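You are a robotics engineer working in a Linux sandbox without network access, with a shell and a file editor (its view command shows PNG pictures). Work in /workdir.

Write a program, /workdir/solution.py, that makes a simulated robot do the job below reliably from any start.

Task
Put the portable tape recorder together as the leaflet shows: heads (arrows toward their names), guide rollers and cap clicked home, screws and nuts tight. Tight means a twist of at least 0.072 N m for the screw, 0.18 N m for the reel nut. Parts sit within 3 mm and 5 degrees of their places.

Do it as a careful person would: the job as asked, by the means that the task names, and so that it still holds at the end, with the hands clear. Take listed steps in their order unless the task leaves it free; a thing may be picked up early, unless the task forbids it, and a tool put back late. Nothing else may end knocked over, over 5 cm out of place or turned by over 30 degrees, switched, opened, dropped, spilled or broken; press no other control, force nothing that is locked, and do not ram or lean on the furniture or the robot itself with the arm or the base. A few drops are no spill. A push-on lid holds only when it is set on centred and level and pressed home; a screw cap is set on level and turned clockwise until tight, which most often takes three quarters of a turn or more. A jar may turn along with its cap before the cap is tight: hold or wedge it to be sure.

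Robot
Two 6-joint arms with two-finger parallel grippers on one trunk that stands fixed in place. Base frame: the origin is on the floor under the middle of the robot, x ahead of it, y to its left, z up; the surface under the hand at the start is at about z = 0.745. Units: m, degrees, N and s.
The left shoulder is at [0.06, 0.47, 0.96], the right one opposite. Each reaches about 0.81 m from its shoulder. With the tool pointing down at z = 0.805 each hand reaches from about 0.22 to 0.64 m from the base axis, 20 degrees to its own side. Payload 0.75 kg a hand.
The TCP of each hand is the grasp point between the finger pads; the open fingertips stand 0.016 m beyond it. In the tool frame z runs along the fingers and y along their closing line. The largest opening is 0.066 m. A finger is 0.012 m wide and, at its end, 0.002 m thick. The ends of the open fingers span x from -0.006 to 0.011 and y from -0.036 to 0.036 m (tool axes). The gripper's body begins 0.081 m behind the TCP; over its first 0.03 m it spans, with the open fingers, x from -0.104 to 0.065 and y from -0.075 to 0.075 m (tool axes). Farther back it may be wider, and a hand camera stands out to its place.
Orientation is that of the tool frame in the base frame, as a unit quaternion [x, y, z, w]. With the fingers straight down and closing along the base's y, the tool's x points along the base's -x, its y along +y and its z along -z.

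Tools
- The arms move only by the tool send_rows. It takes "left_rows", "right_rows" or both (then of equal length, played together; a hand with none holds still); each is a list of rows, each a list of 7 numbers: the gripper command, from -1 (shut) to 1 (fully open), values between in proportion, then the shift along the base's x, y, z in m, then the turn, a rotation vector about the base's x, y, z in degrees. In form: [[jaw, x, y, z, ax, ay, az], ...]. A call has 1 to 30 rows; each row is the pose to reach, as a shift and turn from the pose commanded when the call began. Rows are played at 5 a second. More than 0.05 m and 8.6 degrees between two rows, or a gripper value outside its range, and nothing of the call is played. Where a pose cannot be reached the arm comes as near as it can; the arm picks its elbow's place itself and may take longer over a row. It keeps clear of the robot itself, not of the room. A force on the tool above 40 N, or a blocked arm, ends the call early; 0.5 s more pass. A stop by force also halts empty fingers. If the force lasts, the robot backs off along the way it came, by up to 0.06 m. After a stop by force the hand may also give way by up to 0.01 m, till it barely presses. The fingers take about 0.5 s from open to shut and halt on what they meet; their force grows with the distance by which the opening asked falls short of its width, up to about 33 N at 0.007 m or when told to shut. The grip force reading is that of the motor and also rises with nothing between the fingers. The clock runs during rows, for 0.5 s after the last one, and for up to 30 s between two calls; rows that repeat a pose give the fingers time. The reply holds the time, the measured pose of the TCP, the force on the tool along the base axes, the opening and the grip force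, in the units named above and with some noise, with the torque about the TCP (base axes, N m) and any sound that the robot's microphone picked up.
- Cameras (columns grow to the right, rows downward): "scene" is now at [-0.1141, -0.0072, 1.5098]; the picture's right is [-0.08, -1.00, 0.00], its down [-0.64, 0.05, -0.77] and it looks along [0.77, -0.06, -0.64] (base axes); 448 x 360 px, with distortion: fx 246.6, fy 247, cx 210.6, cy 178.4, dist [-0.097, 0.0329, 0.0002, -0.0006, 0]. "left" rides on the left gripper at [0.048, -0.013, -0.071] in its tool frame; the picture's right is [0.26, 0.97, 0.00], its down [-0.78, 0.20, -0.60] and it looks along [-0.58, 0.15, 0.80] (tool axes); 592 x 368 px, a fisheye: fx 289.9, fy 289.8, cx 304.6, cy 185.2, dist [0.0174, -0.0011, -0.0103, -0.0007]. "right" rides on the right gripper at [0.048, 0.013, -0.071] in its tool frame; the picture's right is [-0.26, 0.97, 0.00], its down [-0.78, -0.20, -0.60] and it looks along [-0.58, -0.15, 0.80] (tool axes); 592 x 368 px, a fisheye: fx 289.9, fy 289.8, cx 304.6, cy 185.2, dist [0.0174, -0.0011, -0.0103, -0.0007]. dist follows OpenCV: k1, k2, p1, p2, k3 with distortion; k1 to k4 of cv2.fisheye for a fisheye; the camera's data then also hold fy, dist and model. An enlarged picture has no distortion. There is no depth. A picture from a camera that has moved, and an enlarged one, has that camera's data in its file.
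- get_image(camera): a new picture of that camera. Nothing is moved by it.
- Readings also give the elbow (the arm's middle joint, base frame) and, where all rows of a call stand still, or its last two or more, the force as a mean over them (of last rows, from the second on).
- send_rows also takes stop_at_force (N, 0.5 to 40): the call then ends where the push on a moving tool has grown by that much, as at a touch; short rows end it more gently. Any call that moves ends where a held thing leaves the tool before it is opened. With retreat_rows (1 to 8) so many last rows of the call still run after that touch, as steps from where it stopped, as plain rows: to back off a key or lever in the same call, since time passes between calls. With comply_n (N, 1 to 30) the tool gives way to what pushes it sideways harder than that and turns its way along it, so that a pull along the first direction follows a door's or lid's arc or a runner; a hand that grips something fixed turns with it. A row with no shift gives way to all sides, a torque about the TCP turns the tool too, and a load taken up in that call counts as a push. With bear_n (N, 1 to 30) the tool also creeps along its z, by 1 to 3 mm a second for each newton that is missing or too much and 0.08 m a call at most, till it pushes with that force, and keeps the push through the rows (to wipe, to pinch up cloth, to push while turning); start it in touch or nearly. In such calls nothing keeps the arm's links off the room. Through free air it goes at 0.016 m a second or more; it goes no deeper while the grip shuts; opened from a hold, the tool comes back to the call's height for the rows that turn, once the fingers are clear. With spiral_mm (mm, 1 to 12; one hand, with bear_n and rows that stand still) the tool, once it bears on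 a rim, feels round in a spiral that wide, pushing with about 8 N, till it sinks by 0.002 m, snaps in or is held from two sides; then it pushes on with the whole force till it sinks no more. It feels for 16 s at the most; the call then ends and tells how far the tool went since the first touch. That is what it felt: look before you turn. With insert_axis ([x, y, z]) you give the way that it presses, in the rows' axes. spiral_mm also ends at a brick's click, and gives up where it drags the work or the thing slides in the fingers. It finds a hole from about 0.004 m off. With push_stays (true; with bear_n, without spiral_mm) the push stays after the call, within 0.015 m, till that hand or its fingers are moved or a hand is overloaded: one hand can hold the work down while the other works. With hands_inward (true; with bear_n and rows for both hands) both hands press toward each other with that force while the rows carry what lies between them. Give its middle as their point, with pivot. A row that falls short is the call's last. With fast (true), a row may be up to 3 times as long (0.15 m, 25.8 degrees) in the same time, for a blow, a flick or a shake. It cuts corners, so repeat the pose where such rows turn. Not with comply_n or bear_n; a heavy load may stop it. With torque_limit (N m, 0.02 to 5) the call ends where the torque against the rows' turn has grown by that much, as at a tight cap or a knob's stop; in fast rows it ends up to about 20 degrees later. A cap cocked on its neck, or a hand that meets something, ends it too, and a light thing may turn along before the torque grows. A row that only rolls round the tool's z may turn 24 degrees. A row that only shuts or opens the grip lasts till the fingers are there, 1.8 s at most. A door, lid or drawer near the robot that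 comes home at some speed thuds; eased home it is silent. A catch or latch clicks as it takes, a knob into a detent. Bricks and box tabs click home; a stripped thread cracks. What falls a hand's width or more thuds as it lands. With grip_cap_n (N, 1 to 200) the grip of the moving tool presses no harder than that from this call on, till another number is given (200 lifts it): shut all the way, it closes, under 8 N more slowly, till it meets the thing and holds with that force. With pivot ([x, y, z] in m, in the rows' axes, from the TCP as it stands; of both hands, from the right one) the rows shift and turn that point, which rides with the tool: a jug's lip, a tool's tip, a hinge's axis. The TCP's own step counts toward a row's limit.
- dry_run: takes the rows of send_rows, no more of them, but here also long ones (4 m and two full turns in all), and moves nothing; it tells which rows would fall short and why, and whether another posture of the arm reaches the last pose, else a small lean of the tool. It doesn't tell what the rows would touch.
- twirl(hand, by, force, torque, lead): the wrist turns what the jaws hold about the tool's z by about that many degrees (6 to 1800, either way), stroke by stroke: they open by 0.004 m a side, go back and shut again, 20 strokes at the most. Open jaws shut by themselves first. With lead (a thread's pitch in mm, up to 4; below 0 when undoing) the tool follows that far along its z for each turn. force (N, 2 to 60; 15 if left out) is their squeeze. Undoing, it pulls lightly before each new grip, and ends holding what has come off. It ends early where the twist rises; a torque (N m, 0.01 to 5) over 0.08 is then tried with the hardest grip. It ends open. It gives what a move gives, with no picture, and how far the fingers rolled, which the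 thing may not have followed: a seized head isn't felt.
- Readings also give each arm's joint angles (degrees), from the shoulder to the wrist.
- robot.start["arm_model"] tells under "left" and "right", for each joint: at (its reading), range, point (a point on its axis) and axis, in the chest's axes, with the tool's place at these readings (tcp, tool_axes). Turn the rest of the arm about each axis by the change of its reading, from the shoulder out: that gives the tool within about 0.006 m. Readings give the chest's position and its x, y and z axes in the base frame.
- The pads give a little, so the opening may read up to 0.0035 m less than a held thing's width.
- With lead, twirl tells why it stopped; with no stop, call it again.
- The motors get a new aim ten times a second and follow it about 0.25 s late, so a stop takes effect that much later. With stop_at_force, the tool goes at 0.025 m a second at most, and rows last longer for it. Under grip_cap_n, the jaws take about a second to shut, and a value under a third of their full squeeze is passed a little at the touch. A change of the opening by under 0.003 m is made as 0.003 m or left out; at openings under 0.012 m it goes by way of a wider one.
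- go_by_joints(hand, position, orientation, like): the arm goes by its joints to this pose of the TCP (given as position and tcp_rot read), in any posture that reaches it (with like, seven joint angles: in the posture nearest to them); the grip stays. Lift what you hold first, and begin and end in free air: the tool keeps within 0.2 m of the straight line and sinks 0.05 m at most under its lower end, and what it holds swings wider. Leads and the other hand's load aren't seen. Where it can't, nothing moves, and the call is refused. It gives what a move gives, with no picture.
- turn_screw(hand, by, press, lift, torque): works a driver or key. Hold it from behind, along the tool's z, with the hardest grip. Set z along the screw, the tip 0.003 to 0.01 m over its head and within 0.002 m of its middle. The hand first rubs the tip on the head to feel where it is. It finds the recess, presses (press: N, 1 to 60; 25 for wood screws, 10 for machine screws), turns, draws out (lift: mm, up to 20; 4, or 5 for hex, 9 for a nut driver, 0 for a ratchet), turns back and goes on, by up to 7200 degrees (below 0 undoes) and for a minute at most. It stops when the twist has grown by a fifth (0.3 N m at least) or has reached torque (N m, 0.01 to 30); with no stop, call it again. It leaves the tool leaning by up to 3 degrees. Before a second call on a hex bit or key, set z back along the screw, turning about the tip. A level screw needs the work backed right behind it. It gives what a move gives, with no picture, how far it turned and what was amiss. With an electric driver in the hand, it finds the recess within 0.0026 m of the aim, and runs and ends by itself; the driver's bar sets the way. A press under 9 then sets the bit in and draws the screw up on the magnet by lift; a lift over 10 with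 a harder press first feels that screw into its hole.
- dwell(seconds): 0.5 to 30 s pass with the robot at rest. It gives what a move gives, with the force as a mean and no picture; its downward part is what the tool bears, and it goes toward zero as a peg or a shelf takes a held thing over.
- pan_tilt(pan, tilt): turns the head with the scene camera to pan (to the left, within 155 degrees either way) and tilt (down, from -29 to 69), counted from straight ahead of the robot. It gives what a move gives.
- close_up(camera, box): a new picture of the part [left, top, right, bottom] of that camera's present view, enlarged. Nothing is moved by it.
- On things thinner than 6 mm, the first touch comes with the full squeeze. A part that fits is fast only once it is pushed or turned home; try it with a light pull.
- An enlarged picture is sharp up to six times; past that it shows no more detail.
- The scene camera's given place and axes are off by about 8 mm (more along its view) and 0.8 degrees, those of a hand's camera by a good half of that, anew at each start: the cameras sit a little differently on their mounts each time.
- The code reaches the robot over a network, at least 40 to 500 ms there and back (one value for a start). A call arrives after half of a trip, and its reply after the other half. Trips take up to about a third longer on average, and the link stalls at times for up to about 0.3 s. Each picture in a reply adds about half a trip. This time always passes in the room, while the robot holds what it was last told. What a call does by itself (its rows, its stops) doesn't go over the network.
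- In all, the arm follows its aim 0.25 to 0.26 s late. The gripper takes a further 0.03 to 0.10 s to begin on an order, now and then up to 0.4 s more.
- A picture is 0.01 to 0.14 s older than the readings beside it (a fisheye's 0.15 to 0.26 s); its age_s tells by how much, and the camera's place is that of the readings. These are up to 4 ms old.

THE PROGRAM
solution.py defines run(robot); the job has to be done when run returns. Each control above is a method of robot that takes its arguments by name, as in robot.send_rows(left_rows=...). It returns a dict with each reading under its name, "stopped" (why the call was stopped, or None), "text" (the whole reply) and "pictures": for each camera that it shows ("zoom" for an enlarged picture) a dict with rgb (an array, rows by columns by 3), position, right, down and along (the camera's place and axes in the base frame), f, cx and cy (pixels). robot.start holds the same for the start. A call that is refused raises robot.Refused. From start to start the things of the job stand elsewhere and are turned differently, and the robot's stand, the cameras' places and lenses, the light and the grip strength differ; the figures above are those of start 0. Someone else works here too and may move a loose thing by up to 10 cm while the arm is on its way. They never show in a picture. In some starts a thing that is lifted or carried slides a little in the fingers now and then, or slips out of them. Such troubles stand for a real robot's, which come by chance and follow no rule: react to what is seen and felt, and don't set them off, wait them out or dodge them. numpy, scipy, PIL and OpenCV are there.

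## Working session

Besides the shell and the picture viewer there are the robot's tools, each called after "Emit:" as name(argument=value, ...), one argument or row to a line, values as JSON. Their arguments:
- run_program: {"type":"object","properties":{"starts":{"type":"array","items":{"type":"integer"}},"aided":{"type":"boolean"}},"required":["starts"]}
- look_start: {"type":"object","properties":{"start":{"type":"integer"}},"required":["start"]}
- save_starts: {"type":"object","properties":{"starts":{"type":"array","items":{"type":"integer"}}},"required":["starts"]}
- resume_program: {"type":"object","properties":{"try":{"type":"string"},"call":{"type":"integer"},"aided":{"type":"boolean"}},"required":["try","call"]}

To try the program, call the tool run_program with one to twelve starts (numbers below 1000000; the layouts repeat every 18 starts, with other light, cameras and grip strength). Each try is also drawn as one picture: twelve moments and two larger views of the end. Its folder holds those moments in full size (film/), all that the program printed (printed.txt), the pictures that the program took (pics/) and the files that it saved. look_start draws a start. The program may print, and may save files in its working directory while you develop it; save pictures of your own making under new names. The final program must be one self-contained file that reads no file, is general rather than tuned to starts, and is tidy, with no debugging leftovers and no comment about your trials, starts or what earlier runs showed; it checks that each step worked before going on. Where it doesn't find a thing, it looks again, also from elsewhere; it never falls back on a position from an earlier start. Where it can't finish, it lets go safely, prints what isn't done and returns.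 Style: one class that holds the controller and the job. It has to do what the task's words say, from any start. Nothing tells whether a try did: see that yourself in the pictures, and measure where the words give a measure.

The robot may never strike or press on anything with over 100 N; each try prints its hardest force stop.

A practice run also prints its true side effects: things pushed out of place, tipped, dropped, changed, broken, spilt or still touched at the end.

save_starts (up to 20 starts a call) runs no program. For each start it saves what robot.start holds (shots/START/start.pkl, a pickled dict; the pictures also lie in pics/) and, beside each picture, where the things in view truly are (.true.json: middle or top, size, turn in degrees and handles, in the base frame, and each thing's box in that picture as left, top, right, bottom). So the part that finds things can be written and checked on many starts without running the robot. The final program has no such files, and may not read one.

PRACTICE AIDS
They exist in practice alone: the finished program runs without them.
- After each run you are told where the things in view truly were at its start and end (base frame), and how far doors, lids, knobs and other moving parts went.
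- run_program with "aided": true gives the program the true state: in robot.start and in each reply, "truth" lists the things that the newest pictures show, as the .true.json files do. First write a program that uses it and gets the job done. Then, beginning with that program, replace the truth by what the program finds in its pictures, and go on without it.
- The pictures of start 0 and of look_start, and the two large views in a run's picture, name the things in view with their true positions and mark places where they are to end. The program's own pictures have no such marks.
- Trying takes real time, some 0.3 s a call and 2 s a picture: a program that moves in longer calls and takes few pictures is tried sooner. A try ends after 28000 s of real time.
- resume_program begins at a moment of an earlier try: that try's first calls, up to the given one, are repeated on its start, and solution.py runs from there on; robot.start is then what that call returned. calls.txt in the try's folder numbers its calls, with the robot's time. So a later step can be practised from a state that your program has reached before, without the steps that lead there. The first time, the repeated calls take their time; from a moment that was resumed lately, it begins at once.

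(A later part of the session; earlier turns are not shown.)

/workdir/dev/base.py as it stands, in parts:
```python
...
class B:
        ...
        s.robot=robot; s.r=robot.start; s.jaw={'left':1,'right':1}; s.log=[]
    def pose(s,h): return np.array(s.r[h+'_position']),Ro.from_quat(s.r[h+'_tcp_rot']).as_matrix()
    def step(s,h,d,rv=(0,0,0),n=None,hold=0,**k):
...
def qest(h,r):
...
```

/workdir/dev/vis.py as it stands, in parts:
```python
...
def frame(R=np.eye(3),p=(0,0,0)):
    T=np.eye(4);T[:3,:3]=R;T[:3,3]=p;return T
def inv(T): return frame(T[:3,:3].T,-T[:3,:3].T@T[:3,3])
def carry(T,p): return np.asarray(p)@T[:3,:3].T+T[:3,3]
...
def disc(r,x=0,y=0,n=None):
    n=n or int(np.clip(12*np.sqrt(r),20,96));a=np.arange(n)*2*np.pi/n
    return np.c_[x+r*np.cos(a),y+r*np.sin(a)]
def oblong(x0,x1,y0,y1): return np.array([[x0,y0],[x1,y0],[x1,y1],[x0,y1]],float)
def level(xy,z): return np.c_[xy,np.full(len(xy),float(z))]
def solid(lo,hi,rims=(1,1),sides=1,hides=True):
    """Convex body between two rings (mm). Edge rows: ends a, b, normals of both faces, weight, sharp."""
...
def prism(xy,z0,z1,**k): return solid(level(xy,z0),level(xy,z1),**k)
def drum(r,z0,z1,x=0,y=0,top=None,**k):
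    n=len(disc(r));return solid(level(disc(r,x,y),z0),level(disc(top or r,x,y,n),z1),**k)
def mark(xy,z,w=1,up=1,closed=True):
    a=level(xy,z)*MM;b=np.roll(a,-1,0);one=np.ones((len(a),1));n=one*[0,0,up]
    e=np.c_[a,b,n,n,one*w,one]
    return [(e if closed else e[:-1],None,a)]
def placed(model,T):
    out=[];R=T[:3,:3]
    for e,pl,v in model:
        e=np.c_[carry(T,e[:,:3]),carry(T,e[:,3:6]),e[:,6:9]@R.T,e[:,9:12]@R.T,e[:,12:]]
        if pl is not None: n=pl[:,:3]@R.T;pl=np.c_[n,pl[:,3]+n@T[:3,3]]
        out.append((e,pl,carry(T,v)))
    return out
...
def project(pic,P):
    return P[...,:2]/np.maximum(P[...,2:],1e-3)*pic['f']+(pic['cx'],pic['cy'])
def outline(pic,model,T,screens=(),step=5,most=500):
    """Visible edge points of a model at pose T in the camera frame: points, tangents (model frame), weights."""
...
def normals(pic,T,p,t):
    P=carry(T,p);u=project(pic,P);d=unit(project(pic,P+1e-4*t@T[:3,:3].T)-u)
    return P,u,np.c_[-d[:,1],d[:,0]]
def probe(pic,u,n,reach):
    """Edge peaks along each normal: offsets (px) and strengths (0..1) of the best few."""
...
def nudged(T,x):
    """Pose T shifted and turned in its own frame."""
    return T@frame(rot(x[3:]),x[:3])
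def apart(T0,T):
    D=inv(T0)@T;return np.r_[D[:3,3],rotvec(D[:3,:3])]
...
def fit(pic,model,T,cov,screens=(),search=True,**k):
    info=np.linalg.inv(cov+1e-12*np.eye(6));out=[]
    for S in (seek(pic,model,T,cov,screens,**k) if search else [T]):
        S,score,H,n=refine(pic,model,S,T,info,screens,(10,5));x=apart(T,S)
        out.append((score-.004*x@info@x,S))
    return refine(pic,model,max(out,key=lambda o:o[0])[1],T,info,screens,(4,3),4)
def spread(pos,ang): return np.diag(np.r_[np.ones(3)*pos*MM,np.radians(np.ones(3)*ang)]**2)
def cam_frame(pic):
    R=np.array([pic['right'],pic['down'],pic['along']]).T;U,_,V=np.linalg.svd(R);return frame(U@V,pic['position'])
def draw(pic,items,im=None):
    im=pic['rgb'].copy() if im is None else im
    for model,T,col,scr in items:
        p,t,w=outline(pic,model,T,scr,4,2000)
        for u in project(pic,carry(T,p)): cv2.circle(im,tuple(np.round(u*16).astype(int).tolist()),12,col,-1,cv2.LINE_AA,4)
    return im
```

View /workdir/dev/m.png

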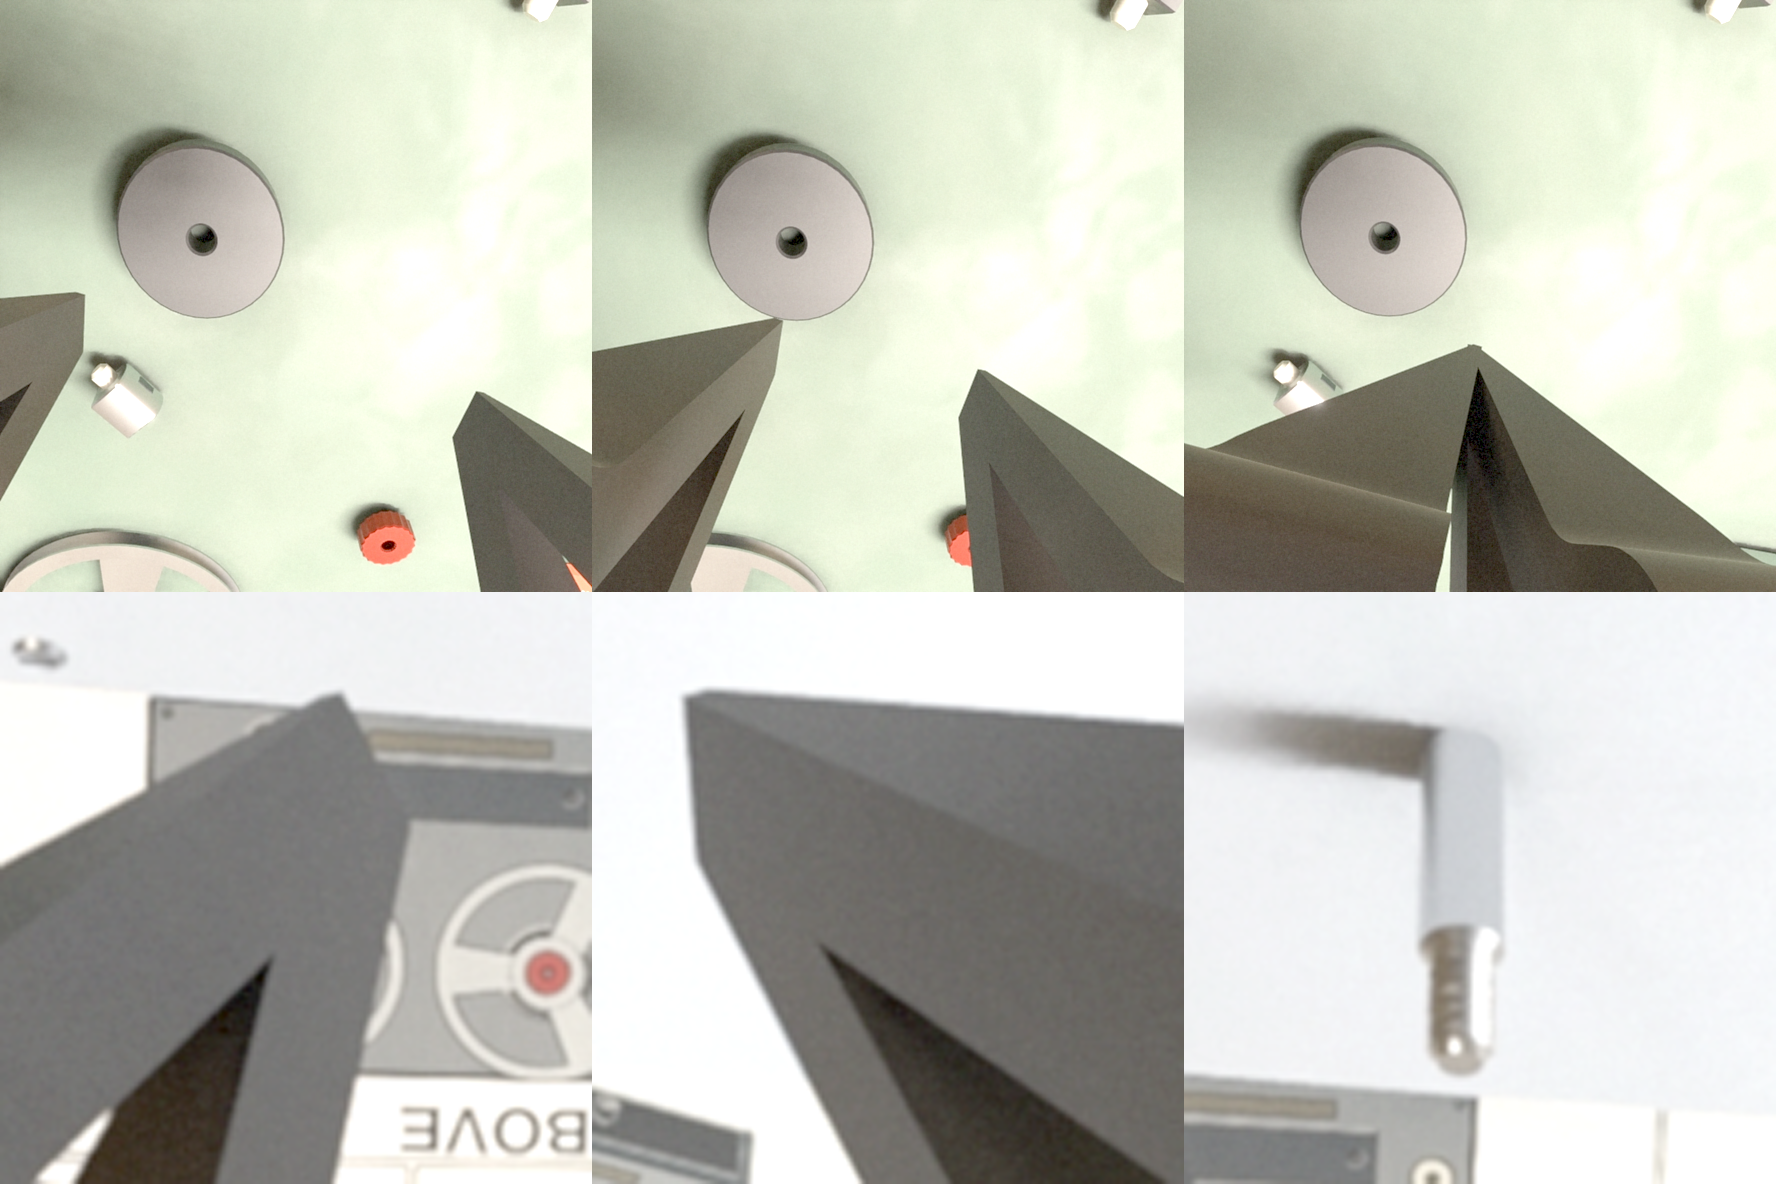

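```bash
cd /workdir; cat > dev/ba.py <<'E'
from base import *; from vis import *
from scipy.optimize import least_squares
np.set_printoptions(precision=2,suppress=True,linewidth=200)
def shifted(cov,T):
    """cov given in frame A; T = pose of A in B; returns cov in B"""
    R,p=T[:3,:3],T[:3,3];A=np.zeros((6,6));A[:3,:3]=A[3:,3:]=R;A[:3,3:]=np.cross(p,R.T).T;return A@cov@A.T
def tool_of(l):
    h=l['cam'];r=l['r'];return frame(Ro.from_quat(r[h+'_tcp_rot']).as_matrix(),r[h+'_position'])
def bundle(build,D,free,views,rounds=3,reach=5,sig=3.,pose_sd=(20,8)):
    """views: dict(pic,T,screens,arg); build(D,arg)->model"""
    D0=dict(D)
    for it in range(rounds):
        obs=[]
        for v in views:
            m=build(D,v.get('arg'));e=np.vstack([x[0] for x in m])
            p,t,w=outline(v['pic'],m,v['T'],v.get('screens',()),3,1200)
            P,u,n=normals(v['pic'],v['T'],p,t);off,s=probe(v['pic'],u,n,reach)
            like=s*np.exp(-.5*(off/(reach*.5))**2);k=like.argmax(1);i=np.arange(len(k));ok=like[i,k]>.15
            d=e[:,3:6]-e[:,:3];f=(((p[:,None]-e[:,:3])*d).sum(2)/(d*d).sum(1).clip(1e-16)).clip(0,1)
            idx=np.linalg.norm(p[:,None]-e[:,:3]-f[...,None]*d,axis=2).argmin(1)
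            obs.append((idx[ok],f[i,idx][ok],(u+n*off[i,k][:,None])[ok],n[ok]))
        def rv(v,o,e,T):
            idx,f,q,n=o;p=e[idx,:3]+(e[idx,3:6]-e[idx,:3])*f[:,None];return ((project(v['pic'],carry(T,p))-q)*n).sum(1)
        groups=sorted({v.get('group',i) for i,v in enumerate(views)},key=str);gi=[groups.index(v.get('group',i)) for i,v in enumerate(views)]
        for gn in range(3):
            def E(D,cache={}): 
                c={};return [c.setdefault(str(v.get('arg')),None) if False else np.vstack([x[0] for x in build(D,v.get('arg'))]) if 'arg' in v or k==0 else None for k,v in enumerate(views)]
            def allr(D):
                es=E(D);es=[e if e is not None else es[0] for e in es];return es,np.concatenate([rv(v,o,e,v['T']) for v,o,e in zip(views,obs,es)])
            es,r=allr(D);N=len(free)+6*len(groups);J=np.zeros((len(r),N))
            for a,k in enumerate(free):
                r2=allr({**D,k:D[k]+1e-3})[1];J[:,a]=(r2-r)/1e-3
            s=0
            for v,o,e,g in zip(views,obs,es,gi):
                m=len(o[0])
                for a in range(6): J[s:s+m,len(free)+6*g+a]=(rv(v,o,e,nudged(v['T'],1e-6*np.eye(6)[a]))-r[s:s+m])/1e-6
                s+=m
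            w=1/(1+(r/1.)**2);Pn=np.diag(np.r_[np.ones(len(free))/sig**2,np.tile(1/np.diag(spread(*pose_sd)),len(groups))])
            H=J.T@(J*w[:,None])+Pn;x=-np.linalg.solve(H,J.T@(w*r)+Pn@np.r_[[D[k]-D0[k] for k in free],np.zeros(6*len(groups))])
            for a,k in enumerate(free): D[k]+=x[a]
            for v,g in zip(views,gi): v['T']=nudged(v['T'],x[len(free)+6*g:][:6])
        print('round',it,'n',len(r),'med',np.median(abs(r)))
    sd=np.sqrt(np.diag(np.linalg.inv(H)));print(', '.join(f'{k}={D[k]:.2f}({sd[a]:.2f})' for a,k in enumerate(free)))
    return D
def finger_model(D,w):
    m=[]
    for s in (1,-1):
        tip=[[D['x0'],s*(w/2+D['g0']),16],[D['x1'],s*(w/2+D['g0']),16],[D['x1']+D['e1'],s*(w/2+D['t']),16],[D['x0'],s*(w/2+D['t']),16]]
        back=[[D['x2'],s*(w/2+D['g']),-22],[D['x3'],s*(w/2+D['g']),-22],[D['x4'],s*(w/2+D['t2']),-22],[D['x2'],s*(w/2+D['t2']),-22]]
        m+=solid(tip,back,rims=(1,0))
    return m
def sheet(ims,cols,name='dev/m.png',size=None):
    if size: ims=[cv2.resize(i,size,interpolation=cv2.INTER_AREA) for i in ims]
    h=max(i.shape[0] for i in ims);w=max(i.shape[1] for i in ims);M=np.zeros((h*((len(ims)+cols-1)//cols),w*cols,3),np.uint8)
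    for k,i in enumerate(ims): M[h*(k//cols):,w*(k%cols):][:i.shape[0],:i.shape[1]]=i
    cv2.imwrite(name,M[...,::-1])
E
python3 - <<'E'
import sys; sys.path.insert(0,'dev')
from ba import *
L=pickle.load(open('runs/007_start54/log.pkl','rb'))
l=L[16];M=inv(tool_of(l))@cam_frame(l['pic']);p=l['pic']
def ray(u,v): return M[:3,:3]@[(u-p['cx'])/p['f'],(v-p['cy'])/p['f'],1]
def aty(u,v,y): d=ray(u,v);return (M[:3,3]+d*(y-M[1,3])/d[1])*1000
def atz(u,v,z): d=ray(u,v);return (M[:3,3]+d*(z-M[2,3])/d[2])*1000
for uv in [(85,294),(83,350),(477,392),(453,437),(190,320),(183,372),(386,370),(367,416),(291,347),(76,293)]: print(uv,atz(*uv,.016))
print(aty(0,500,-.032),aty(482,590,.032),aty(592,535,.032),aty(0,345,-.032))
E
```

```text
(85, 294) [  8.57 -35.12  16.  ]
(83, 350) [ -1.   -35.03  16.  ]
(477, 392) [ 8.06 30.29 16.  ]
(453, 437) [-1.5  30.12 16.  ]
(190, 320) [  8.49 -18.97  16.  ]
(183, 372) [ -0.85 -18.74  16.  ]
(386, 370) [ 8.06 13.85 16.  ]
(367, 416) [-1.23 13.7  16.  ]
(291, 347) [ 8.06 -2.46 16.  ]
(76, 293) [  8.38 -36.46  16.  ]
[  1.93 -32.   -24.36] [-10.17  32.   -12.06] [ 11.89  32.   -22.69] [ 19.12 -32.   -22.65]
```

```bash
cd /workdir; cat > dev/t_fing.py <<'E'
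import sys; sys.path.insert(0,'dev')
from ba import *
D=dict(x0=-1.7,x1=7.9,e1=0,t=1.4,g0=0,g=0,x2=-9,x3=14,x4=14,t2=14)
views=[]
for run,h,ids in (('007_start36','right',[4,5,6,9,15,16,17]),('007_start54','left',[0,2,16,17,18,19])):
    L=pickle.load(open(f'runs/{run}/log.pkl','rb'));T=None
    for i in ids:
        l=L[i];w=l['r'][h+'_width']*1000
        if T is None:
            T0=inv(cam_frame(l['pic']))@tool_of(l);T,sc,H,n=fit(l['pic'],finger_model(D,w),T0,spread(6,.4));print(sc,n,apart(T0,T)*1000)
        views.append(dict(pic=l['pic'],T=T,arg=w,group=h))
D=bundle(finger_model,D,['x0','t','g0','g','x2','x3','t2','e1','x4'],views,rounds=3,reach=16,pose_sd=(5,.03))
D=bundle(finger_model,D,['x0','t','g0','g','x2','x3','t2','e1','x4'],views,rounds=3,reach=5,pose_sd=(5,.1))
sheet([draw(v['pic'],[(finger_model(D,v['arg']),v['T'],(255,0,0),())]) for v in [views[i] for i in (0,5,8,10,12,2)]],3)
pickle.dump((D,{v['group']:v['T'] for v in views}),open('dev/fing.pkl','wb'))
for v in views[0],views[-1]: print(inv(v['T'])*[1,1,1,1000])
E
python3 dev/t_fing.py
```

```text
0.49412947223960374 241 [ 4.99 -2.59 -1.97 19.8  -9.66 -7.56]
0.4657115446615734 228 [  1.19  -2.71   4.36  -5.48 -10.8   -6.4 ]
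round 0 n 3350 med 0.8710259104820193
round 1 n 2396 med 1.0814044727927348
round 2 n 2598 med 1.0003861622358245
x0=-2.98(0.05), t=1.45(1.67), g0=0.18(0.03), g=2.27(0.04), x2=-13.55(0.12), x3=13.30(0.06), t2=16.11(0.29), e1=-0.93(0.74), x4=14.92(0.13)
round 0 n 2084 med 0.4324214312485079
round 1 n 2086 med 0.24090286851456147
round 2 n 2091 med 0.17021048892176188
x0=-3.14(0.04), t=0.89(1.68), g0=-0.07(0.02), g=3.69(0.04), x2=-17.04(0.12), x3=11.88(0.08), t2=18.94(0.32), e1=-0.52(0.80), x4=13.83(0.16)
[[  -0.26   -0.78   -0.56   41.95]
 [   0.97   -0.2    -0.16   16.36]
 [   0.02   -0.59    0.81  -63.98]
 [   0.      0.      0.   1000.  ]]
[[   0.25   -0.78   -0.57   46.08]
 [   0.97    0.2     0.15   -9.57]
 [   0.     -0.59    0.8   -72.01]
 [   0.      0.      0.   1000.  ]]
```

View /workdir/dev/m.png

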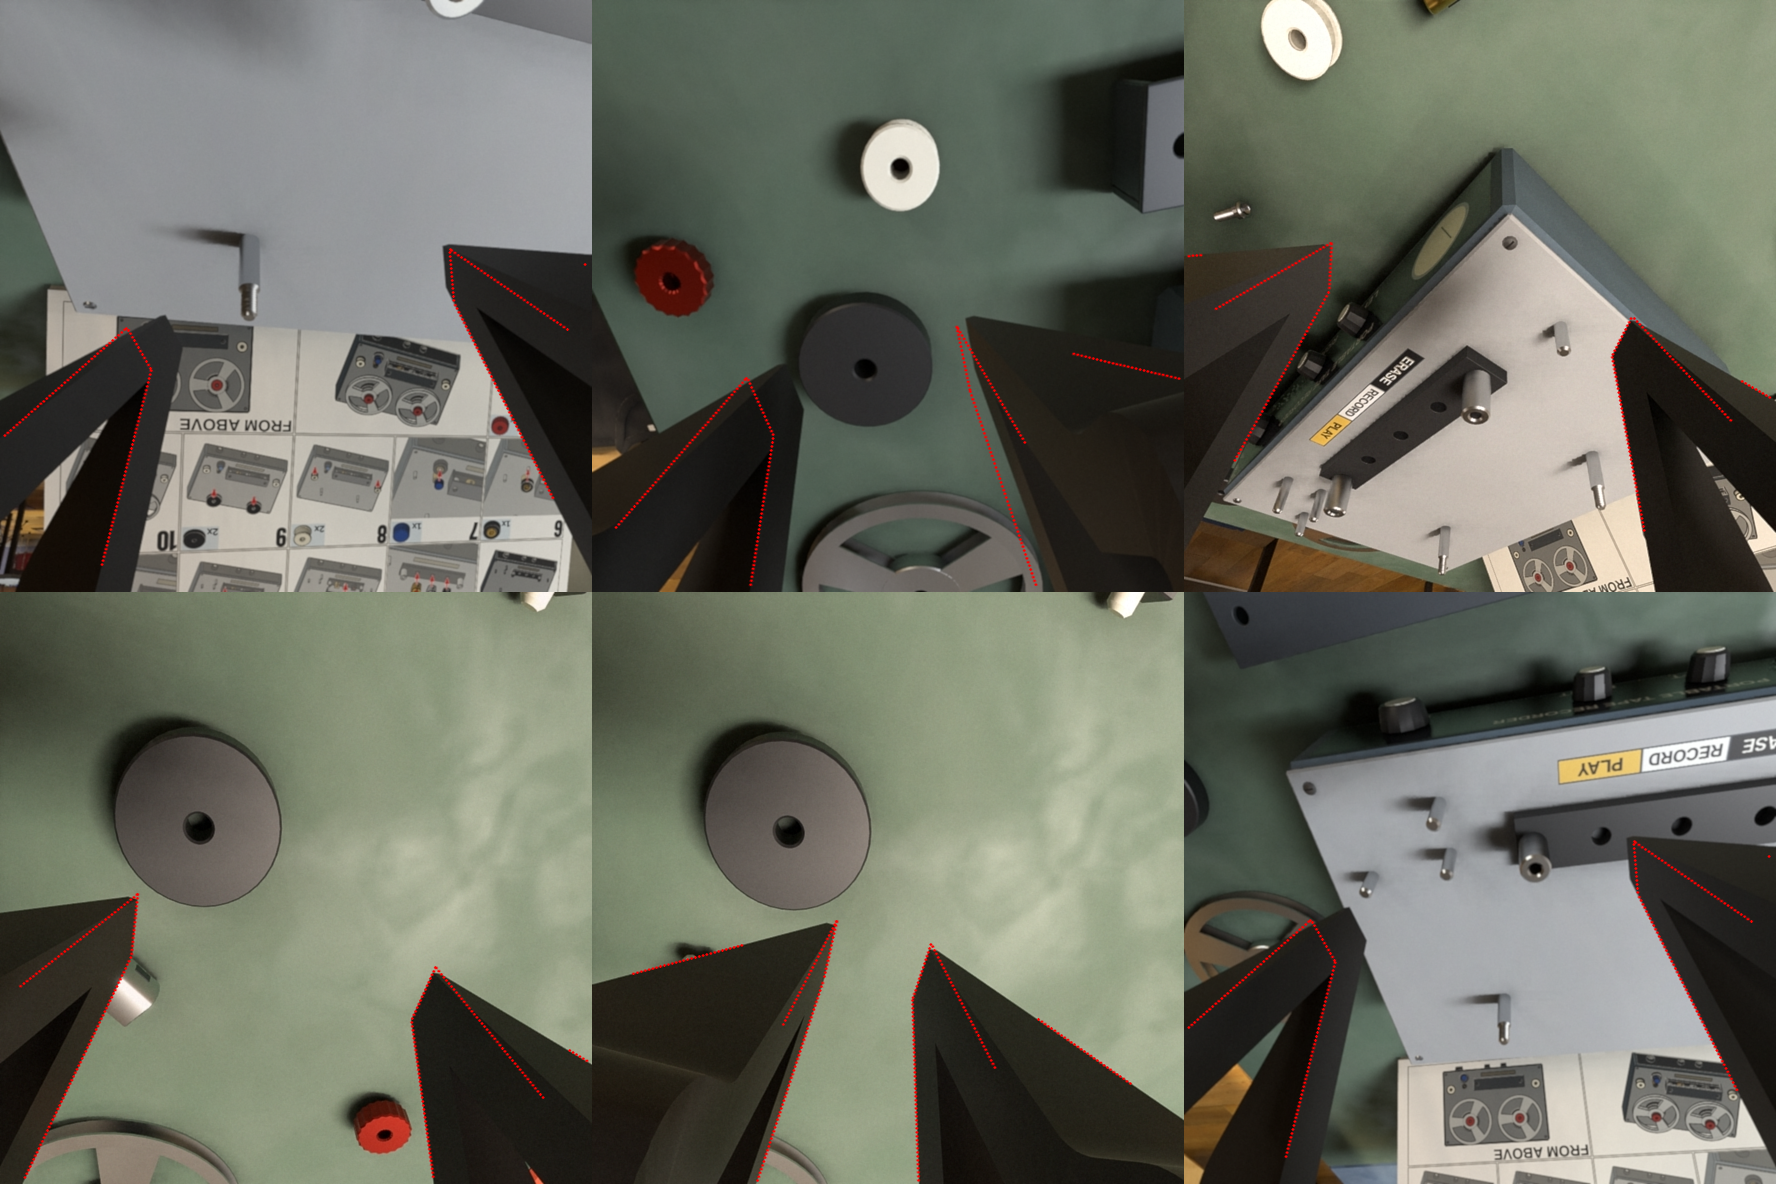

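```bash
cd /workdir; python3 - <<'E'
import re
s=open('dev/ba.py').read()
s=s.replace("D['x1']+D['e1']","D['x1']").replace("D['x4']","D['x3']")
open('dev/ba.py','w').write(s)
E
cat > dev/t_fing.py <<'E'
import sys; sys.path.insert(0,'dev')
from ba import *
D=dict(x0=-1.7,x1=7.9,t=1.4,g0=0,g=2.5,x2=-13,x3=16,t2=17)
views=[]
for run,h,ids,i0,uv in (('007_start36','right',[4,5,6,9,15,16,17],4,[(167,315),(182,345),(443,246),(444,287)]),('007_start54','left',[0,2,16,17,18,19],16,[(85,294),(83,350),(477,392),(453,437)])):
    L=pickle.load(open(f'runs/{run}/log.pkl','rb'));l=L[i0];T0=inv(cam_frame(l['pic']))@tool_of(l)
    P=np.array([[7.9,-33,16],[-1.7,-33,16],[7.9,33,16],[-1.7,33,16]])*MM
    x=least_squares(lambda x:(project(l['pic'],carry(T0,P+x))-uv).ravel(),np.zeros(3)).x;print(x*1000);T=nudged(T0,np.r_[x,0,0,0])
    for i in ids:
        l=L[i];w=l['r'][h+'_width']*1000
        views.append(dict(pic=l['pic'],T=T,arg=w,group=h))
F=['x0','t','g0','g','x2','x3','t2']
D=bundle(finger_model,D,F,views,rounds=2,reach=14,pose_sd=(.1,.003))
D=bundle(finger_model,D,F,views,rounds=3,reach=5,pose_sd=(5,.1))
sheet([draw(v['pic'],[(finger_model(D,v['arg']),v['T'],(255,0,0),())]) for v in [views[i] for i in (0,5,8,10,12,2)]],3,size=(500,500))
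pickle.dump((D,{v['group']:v['T'] for v in views}),open('dev/fing.pkl','wb'))
for v in views[0],views[-1]: print((inv(v['T'])*[100,100,100,1000])[:3])
E
python3 dev/t_fing.py
```

```text
[-0.7  -0.88  9.4 ]
[-0.03 -2.38  0.97]
round 0 n 4123 med 0.43651333744028237
round 1 n 4243 med 0.42205130168772254
x0=-2.09(0.04), t=1.66(0.05), g0=0.01(0.01), g=3.43(0.02), x2=-14.98(0.07), x3=15.63(0.03), t2=18.02(0.05)
round 0 n 4169 med 0.24258578209331566
round 1 n 4200 med 0.21570772514827577
round 2 n 4192 med 0.21258157677306758
x0=-2.08(0.04), t=1.57(0.05), g0=-0.03(0.02), g=3.56(0.03), x2=-15.70(0.10), x3=15.09(0.06), t2=18.39(0.07)
[[-25.85 -78.54 -56.24  47.12]
 [ 96.59 -20.3  -16.05  14.28]
 [  1.18 -58.47  81.11 -79.14]]
[[ 25.49 -77.77 -57.46  47.18]
 [ 96.7   20.71  14.87  -9.4 ]
 [  0.34 -59.35  80.48 -72.23]]
```

View /workdir/dev/m.png

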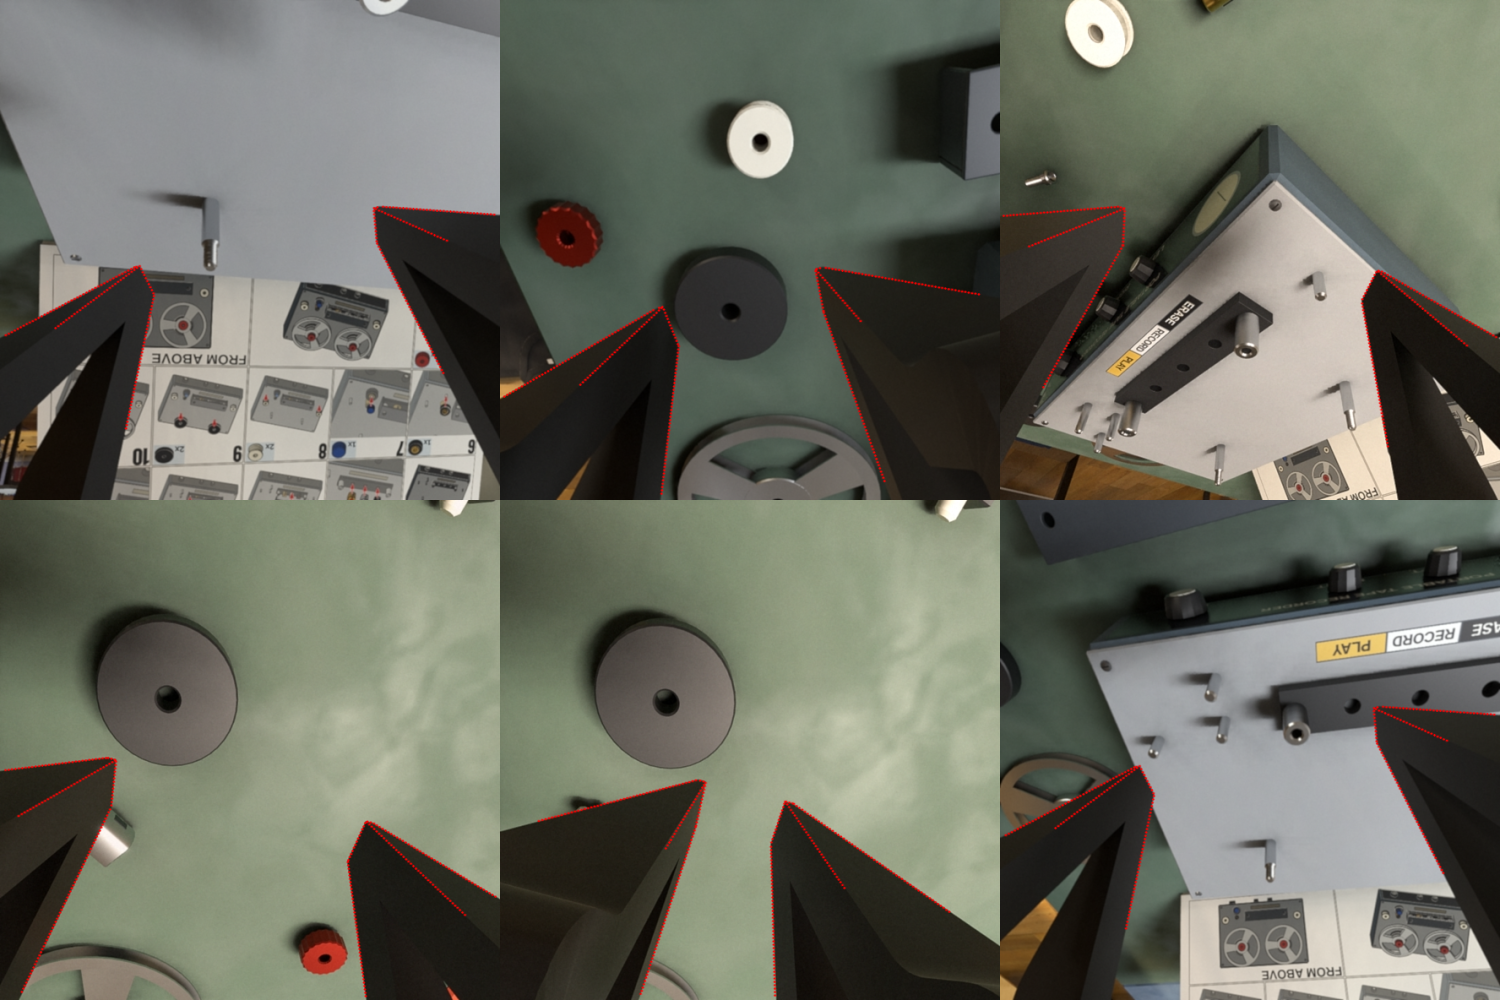

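```bash
cd /workdir; cat > dev/t_rec.py <<'E'
import sys; sys.path.insert(0,'dev')
from ba import *
import time
FD,FT=pickle.load(open('dev/fing.pkl','rb'))
def screens(h,w):
    m=[]
    for s in (1,-1):
        tip=np.array([[-2.6,s*(w/2-.4),16.5],[8.4,s*(w/2-.4),16.5],[8.4,s*(w/2+2.2),16.5],[-2.6,s*(w/2+2.2),16.5]])
        back=np.array([[-16.2,s*(w/2+3.1),-22],[15.7,s*(w/2+3.1),-22],[15.7,s*(w/2+19),-22],[-16.2,s*(w/2+19),-22]])
        m+=solid(tip,tip+(back-tip)*1.9)
    return placed(m,FT[h])
D=dict(W=148.5,B=103.5,sx=73,sy=45,sr=4,sh=25,st=37,tr=3,gl=-128,gr=128,gy=-49,gh=17,pr=3,cx=85,cy=-56,ch=22,px=85,py=-81,ph=24,cr=3,
 x0=-92,x1=52,y0=-71,y1=-42,h=6,h1=-55,h2=-20,h3=15,hy=-57,hr=3.7,p1=-85,p2=45,poy=-57,por=6,poh=30,pir=2.5,l0=-72,l1=31,la=-37.5,lb=-3,ly0=-91.5,ly1=-82,kx=142,ky=97,kr=2.7,cf=1)
def build(D,arg=None):
    g=type('o',(),D)
    m=prism(oblong(-g.W,g.W,-g.B,g.B),-60,0,rims=(0,1),sides=0)
    def pin(r,z0,z1,x,y): return drum(r,z0,z1-g.cf,x,y,rims=(0,0))+solid(level(disc(r,x,y,24),z1-g.cf),level(disc(r-g.cf,x,y,24),z1),rims=(1,0),sides=1)
    for s in (1,-1):
        m+=drum(g.sr,0,g.sh,s*g.sx,g.sy,rims=(0,1))+pin(g.tr,g.sh,g.st,s*g.sx,g.sy)
        for t in (1,-1): m+=mark(disc(g.kr,s*g.kx,t*g.ky,20),0)
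    m+=pin(g.pr,0,g.gh,g.gl,g.gy)+pin(g.pr,0,g.gh,g.gr,g.gy)+pin(g.cr,0,g.ch,g.cx,g.cy)+pin(g.cr,0,g.ph,g.px,g.py)
    m+=prism(oblong(g.x0,g.x1,g.y0,g.y1),0,g.h)
    for x in g.h1,g.h2,g.h3: m+=mark(disc(g.hr,x,g.hy,24),g.h)
    for x in g.p1,g.p2: m+=drum(g.por,g.h,g.poh,x,g.poy,rims=(0,1))+mark(disc(g.pir,x,g.poy,20),g.poh)
    m+=mark(oblong(g.l0,g.l1,g.ly0,g.ly1),0)+mark([[g.la,g.ly0],[g.la,g.ly1]],0,closed=False)+mark([[g.lb,g.ly0],[g.lb,g.ly1]],0,closed=False)
    return m
import vis
_d=vis.disc
def disc2(r,x=0,y=0,n=None): return _d(r,x,y,n or 24)
vis.disc=disc2
if __name__=='__main__':
  Rw=frame(Rz(np.radians(-91)),[0.585+.0055,-0.114,0.812])
  views=[]
  for run,h,ids in (('007_start36','right',range(14)),('007_start54','left',range(3))):
    L=pickle.load(open(f'runs/{run}/log.pkl','rb'))
    for i in ids:
        l=L[i];tool=tool_of(l);T0=FT[h]@inv(tool)@Rw;scr=screens(h,66);t0=time.time()
        T,sc,H,n=fit(l['pic'],build(D),T0,shifted(spread(5,3),inv(Rw)@tool),scr,keep=6)
        e=apart(tool,Rw@inv(T)@FT[h]);print(h,i,round(sc,2),n,e[:3]*1000,np.degrees(e[3:]),round(time.time()-t0,2))
        views.append(dict(pic=l['pic'],T=T,screens=scr,l=l,sc=sc))
  sheet([draw(v['pic'],[(build(D),v['T'],(255,0,0),v['screens'])]) for v in views],6,size=(330,330))
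  pickle.dump(views,open('dev/recviews.pkl','wb'))
E
python3 dev/t_rec.py
```

```text
right 0 0.57 439 [-1.65  2.76 -0.91] [ 0.93  0.34 -5.59] 0.44
right 1 0.62 323 [-0.45 -0.29 -0.38] [ 0.83 -0.04 -5.14] 0.27
right 2 0.64 406 [ 0.36  2.61 -1.62] [-0.22 -0.84 -5.13] 0.26
right 3 0.52 407 [-1.59  0.13  2.47] [-0.77  0.05 -6.17] 0.23
right 4 0.76 254 [-3.21  1.53  4.26] [ 1.02  0.16 -5.41] 0.17
right 5 0.65 412 [-1.43  4.73 -2.02] [ 2.25  1.85 -5.4 ] 0.3
right 6 0.64 412 [-1.36  0.79 -1.3 ] [ 1.03 -0.49 -4.77] 0.24
right 7 0.6 477 [ 10.26   8.35 -11.12] [ 3.65 -1.89 -3.95] 0.27
right 8 0.67 417 [  1.62  -4.46 -11.67] [-1.6   2.54 -5.25] 0.23
right 9 0.63 388 [-1.59  2.34 -4.87] [-0.66 -0.27 -5.17] 0.24
right 10 0.66 351 [0.35 6.46 0.01] [ 0.78 -1.48 -5.28] 0.2
right 11 0.7 377 [-0.33 -0.16 -1.01] [ 1.32 -0.55 -4.93] 0.25
right 12 0.7 232 [-3.26  0.81  1.99] [-0.5   1.88 -4.83] 0.24
right 13 0.63 417 [-2.96  4.93 -1.37] [ 0.12  1.75 -7.17] 0.32
left 0 0.55 368 [ 1.87 -2.29  3.26] [-2.31  1.11  4.35] 0.36
left 1 0.5 380 [ 6.12 -1.19  2.92] [-1.62  0.87  4.89] 0.26
left 2 0.56 436 [4.38 0.23 4.34] [-2.43  1.56  3.56] 0.34
```

View /workdir/dev/m.png

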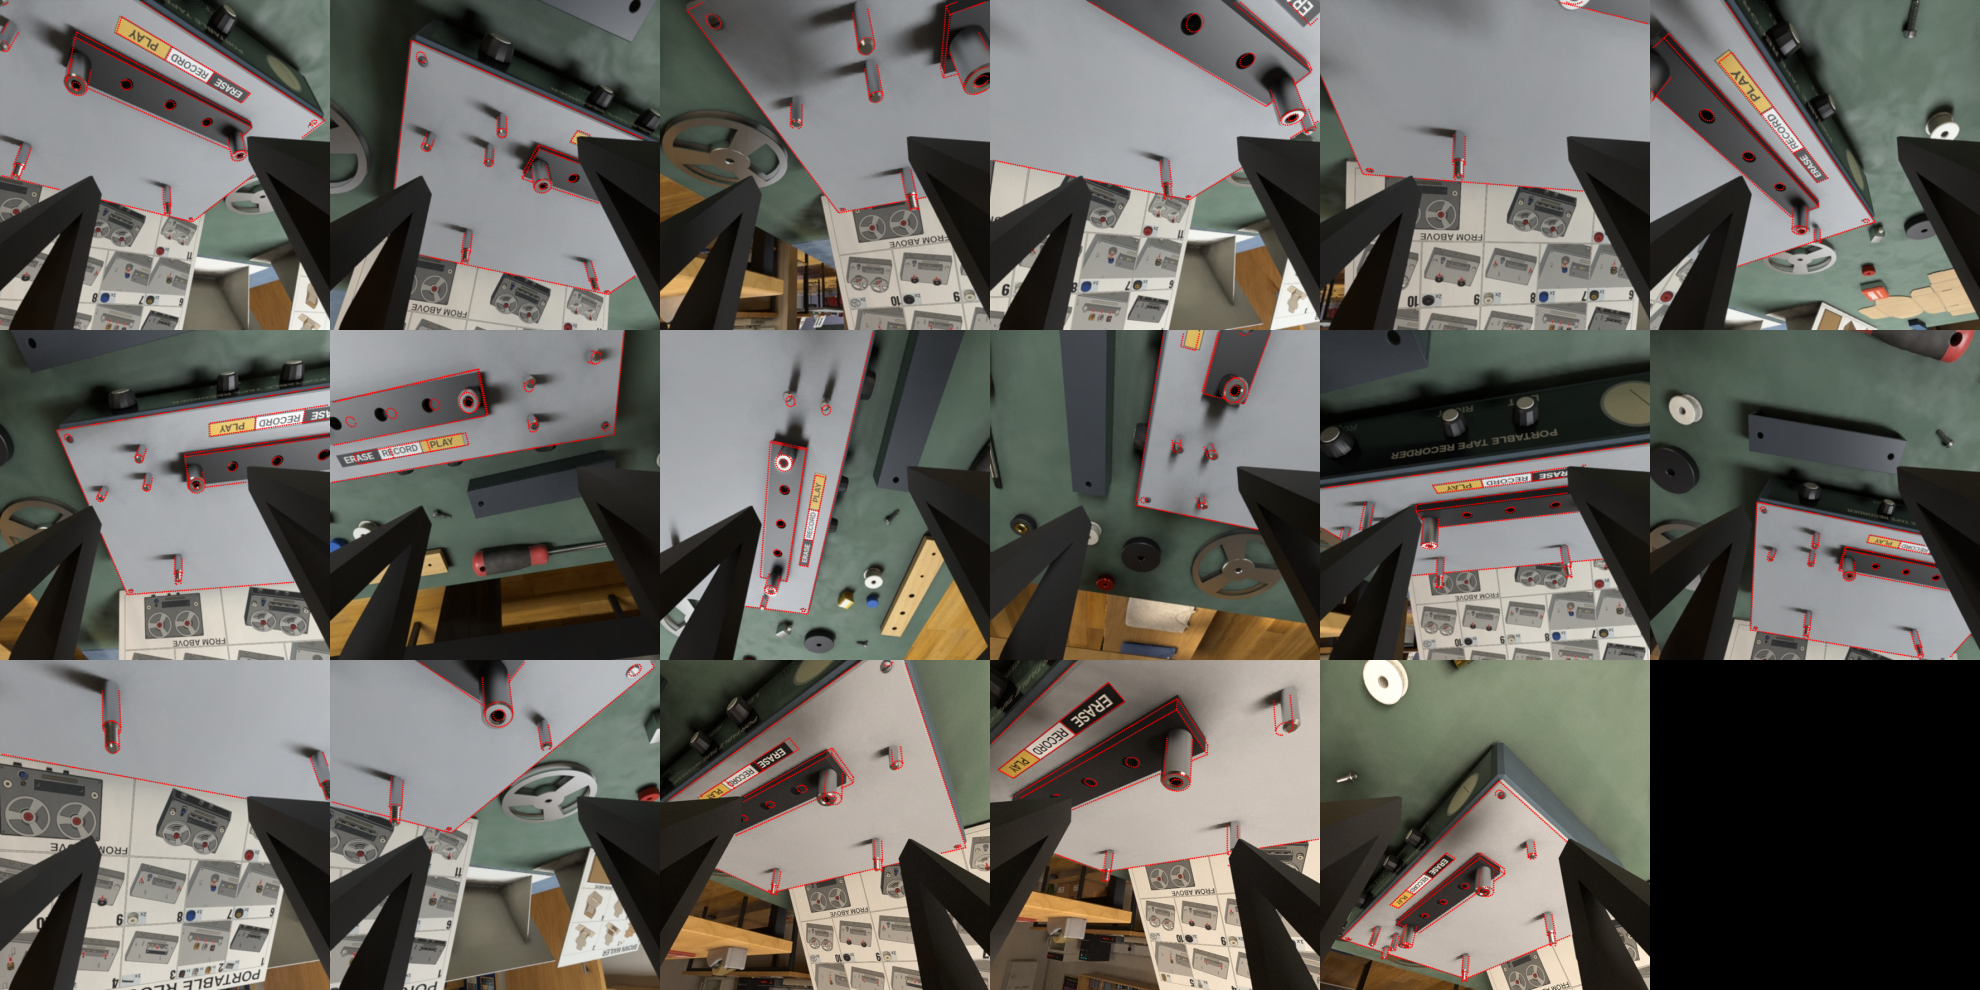

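```bash
cd /workdir; cat > dev/t_rec2.py <<'E'
import sys; sys.path.insert(0,'dev')
from t_rec import *
views=pickle.load(open('dev/recviews.pkl','rb'))
free=[k for k in D if k not in('W','cf')]
good=[v for i,v in enumerate(views) if i not in (7,8)]
D=bundle(build,D,free,good,rounds=3,reach=9,sig=2)
Rw=frame(Rz(np.radians(-91)),[0.585+.0055,-0.114,0.812])
for v in views:
    h=v['l']['cam'];tool=tool_of(v['l'])@frame(Rz(np.radians(-5.3 if h=='right' else 4.3)))
    v['T'],sc,H,n=fit(v['pic'],build(D),FT[h]@inv(tool)@Rw,shifted(spread(4,2),inv(Rw)@tool),v['screens'],keep=6)
D=bundle(build,D,free+['cf'],views,rounds=3,reach=4,sig=2)
for v in views:
    h=v['l']['cam'];tool=tool_of(v['l']);tt=Rw@inv(v['T'])@FT[h];e=apart(tool,tt);q=qest(h,v['l']['r'])[0]
    print(h,(tt-tool)[:3,3]*1000,np.degrees(e[3:]),'dq',np.degrees(ik(h,tt[:3,3],tt[:3,:3])-q) if ik(h,tt[:3,3],tt[:3,:3]) is not None else None,'q',np.degrees(q).round())
pickle.dump((D,views),open('dev/recviews2.pkl','wb'))
sheet([draw(v['pic'],[(build(D),v['T'],(255,0,0),v['screens'])]) for v in [views[i] for i in (0,2,7,13,15,16)]],3)
E
python3 dev/t_rec2.py
```

```text
round 0 n 10502 med 0.4212946976008872
round 1 n 10786 med 0.27217610568981526
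round 2 n 10827 med 0.2449824223973415
B=103.63(0.08), sx=72.35(0.04), sy=42.29(0.11), sr=3.89(0.02), sh=23.55(0.11), st=36.32(0.11), tr=2.56(0.03), gl=-126.50(0.05), gr=126.66(0.06), gy=-50.02(0.09), gh=17.16(0.08), pr=2.92(0.02), cx=85.48(0.05), cy=-56.94(0.13), ch=22.08(0.15), px=85.42(0.06), py=-81.09(0.11), ph=24.11(0.16), cr=2.86(0.02), x0=-89.36(0.05), x1=53.53(0.05), y0=-72.97(0.08), y1=-47.00(0.08), h=8.06(0.03), h1=-52.20(0.07), h2=-18.09(0.07), h3=16.18(0.08), hy=-59.96(0.09), hr=4.09(0.02), p1=-82.46(0.05), p2=46.36(0.05), poy=-60.02(0.09), por=6.33(0.02), poh=30.67(0.05), pir=2.44(0.03), l0=-68.94(0.07), l1=32.96(0.07), la=-34.88(0.08), lb=-1.31(0.08), ly0=-91.78(0.08), ly1=-82.36(0.08), kx=141.28(0.07), ky=95.69(0.10), kr=2.45(0.05)
round 0 n 12332 med 0.23544056997471896
round 1 n 12354 med 0.22812793801172473
round 2 n 12341 med 0.22800846055517904
B=103.59(0.08), sx=72.37(0.03), sy=42.28(0.11), sr=3.90(0.02), sh=23.61(0.10), st=36.18(0.90), tr=2.62(0.03), gl=-126.49(0.05), gr=126.68(0.06), gy=-50.16(0.09), gh=17.21(0.90), pr=2.93(0.02), cx=85.54(0.05), cy=-57.15(0.10), ch=22.20(0.90), px=85.48(0.05), py=-81.19(0.10), ph=24.10(0.90), cr=2.90(0.02), x0=-89.42(0.05), x1=53.53(0.05), y0=-73.01(0.08), y1=-47.02(0.08), h=8.07(0.03), h1=-52.26(0.06), h2=-18.10(0.06), h3=16.11(0.07), hy=-60.03(0.08), hr=4.09(0.02), p1=-82.27(0.05), p2=46.31(0.05), poy=-60.06(0.09), por=6.49(0.01), poh=30.51(0.04), pir=2.47(0.03), l0=-69.07(0.07), l1=33.07(0.07), la=-35.00(0.08), lb=-1.43(0.07), ly0=-91.92(0.08), ly1=-82.42(0.08), kx=141.00(0.05), ky=95.25(0.09), kr=2.87(0.03), cf=0.98(0.90)
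right [-1.34  0.7  -1.74] [ 0.7  -0.68 -5.85] dq [ 0.44 -0.47  1.35 -1.14 -1.64 -4.69] q [39. 28. 79. -1. 49.  1.]
right [-0.48 -0.42 -1.64] [ 1.26 -0.59 -5.69] dq [ 0.51 -0.38  1.08 -1.52 -1.28 -4.5 ] q [32. 28. 79. -0. 64.  1.]
right [ 0.39  3.08 -0.53] [ 0.15 -1.42 -5.88] dq [ 0.71  0.13  0.46 -2.44 -0.71 -3.3 ] q [ 36.  28.  89. -30.  46.  63.]
right [-2.31  2.98 -2.61] [ 0.39 -0.72 -6.08] dq [ 0.54 -0.2   1.19 -0.91 -1.82 -4.85] q [36. 36. 75.  4. 36. -6.]
right [-1.    2.61 -1.51] [ 0.73 -0.83 -5.93] dq [ 0.63 -0.17  0.9  -1.91 -1.31 -3.81] q [31. 35. 76. -8. 43. 15.]
right [-1.42 -0.39 -2.73] [ 0.72  0.02 -5.8 ] dq [ 0.28 -0.43  1.31 -0.59 -1.4  -5.37] q [ 37.  34.  74.  12.  58. -37.]
right [-0.06  0.02 -0.91] [ 1.18 -1.18 -5.19] dq [ 0.61 -0.25  0.68 -1.68 -0.69 -4.22] q [36. 35. 62. -3. 80. 35.]
right [ 2.64  0.22 -1.03] [-1.1  -0.38 -5.01] dq [ 0.16  1.44 -2.37 -0.78  1.79 -4.8 ] q [  35.   39.   55.   -0.   88. -145.]
right [ 2.35 -1.19 -0.84] [-0.24  0.53 -5.06] dq [-0.08  0.62 -0.94 -0.45  0.64 -5.14] q [ 34.  39.  55.   0.  87. -76.]
right [ 1.07  0.04 -0.64] [ 0.12 -1.53 -5.27] dq [ 0.53  0.48 -0.71 -1.54  0.54 -4.5 ] q [ 32.  36.  62.  -0.  84. 101.]
right [-1.29  3.01  0.03] [ 0.02 -1.48 -5.68] dq [ 0.69 -0.11  0.7  -2.12 -0.85 -3.42] q [ 52.  31.  86. -30.  50.  69.]
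right [ 0.15 -1.55 -1.28] [ 1.39 -0.98 -5.36] dq [ 0.55 -0.6   1.16 -1.66 -1.24 -4.45] q [37. 21. 83. -0. 79. 17.]
right [-1.3   3.18 -2.51] [ 0.14 -0.52 -5.85] dq [ 0.42 -0.04  0.78 -0.59 -1.29 -5.04] q [27. 38. 71.  3. 33. -4.]
right [-3.62  2.74 -2.  ] [-0.02 -0.72 -5.87] dq [ 0.46 -0.42  1.51 -0.21 -1.88 -5.37] q [41. 41. 66.  4. 35. -6.]
left [-1.83 -1.29 -6.42] [-2.55  0.57  4.55] dq [-1.21  0.6   0.04  3.97  0.02  1.1 ] q [-47.  43.  55.   1.  54.  -3.]
left [-3.3  -2.98 -7.26] [-2.03  0.71  5.06] dq [-1.2   0.91 -0.52  4.37  0.42  0.7 ] q [-47.  49.  54.   2.  40.  -3.]
left [-1.85  0.61 -5.65] [-2.65  1.57  3.59] dq [-1.15  0.32  0.32  3.32 -0.    1.54] q [-45.  46.  48.  -4.  74.  16.]
```

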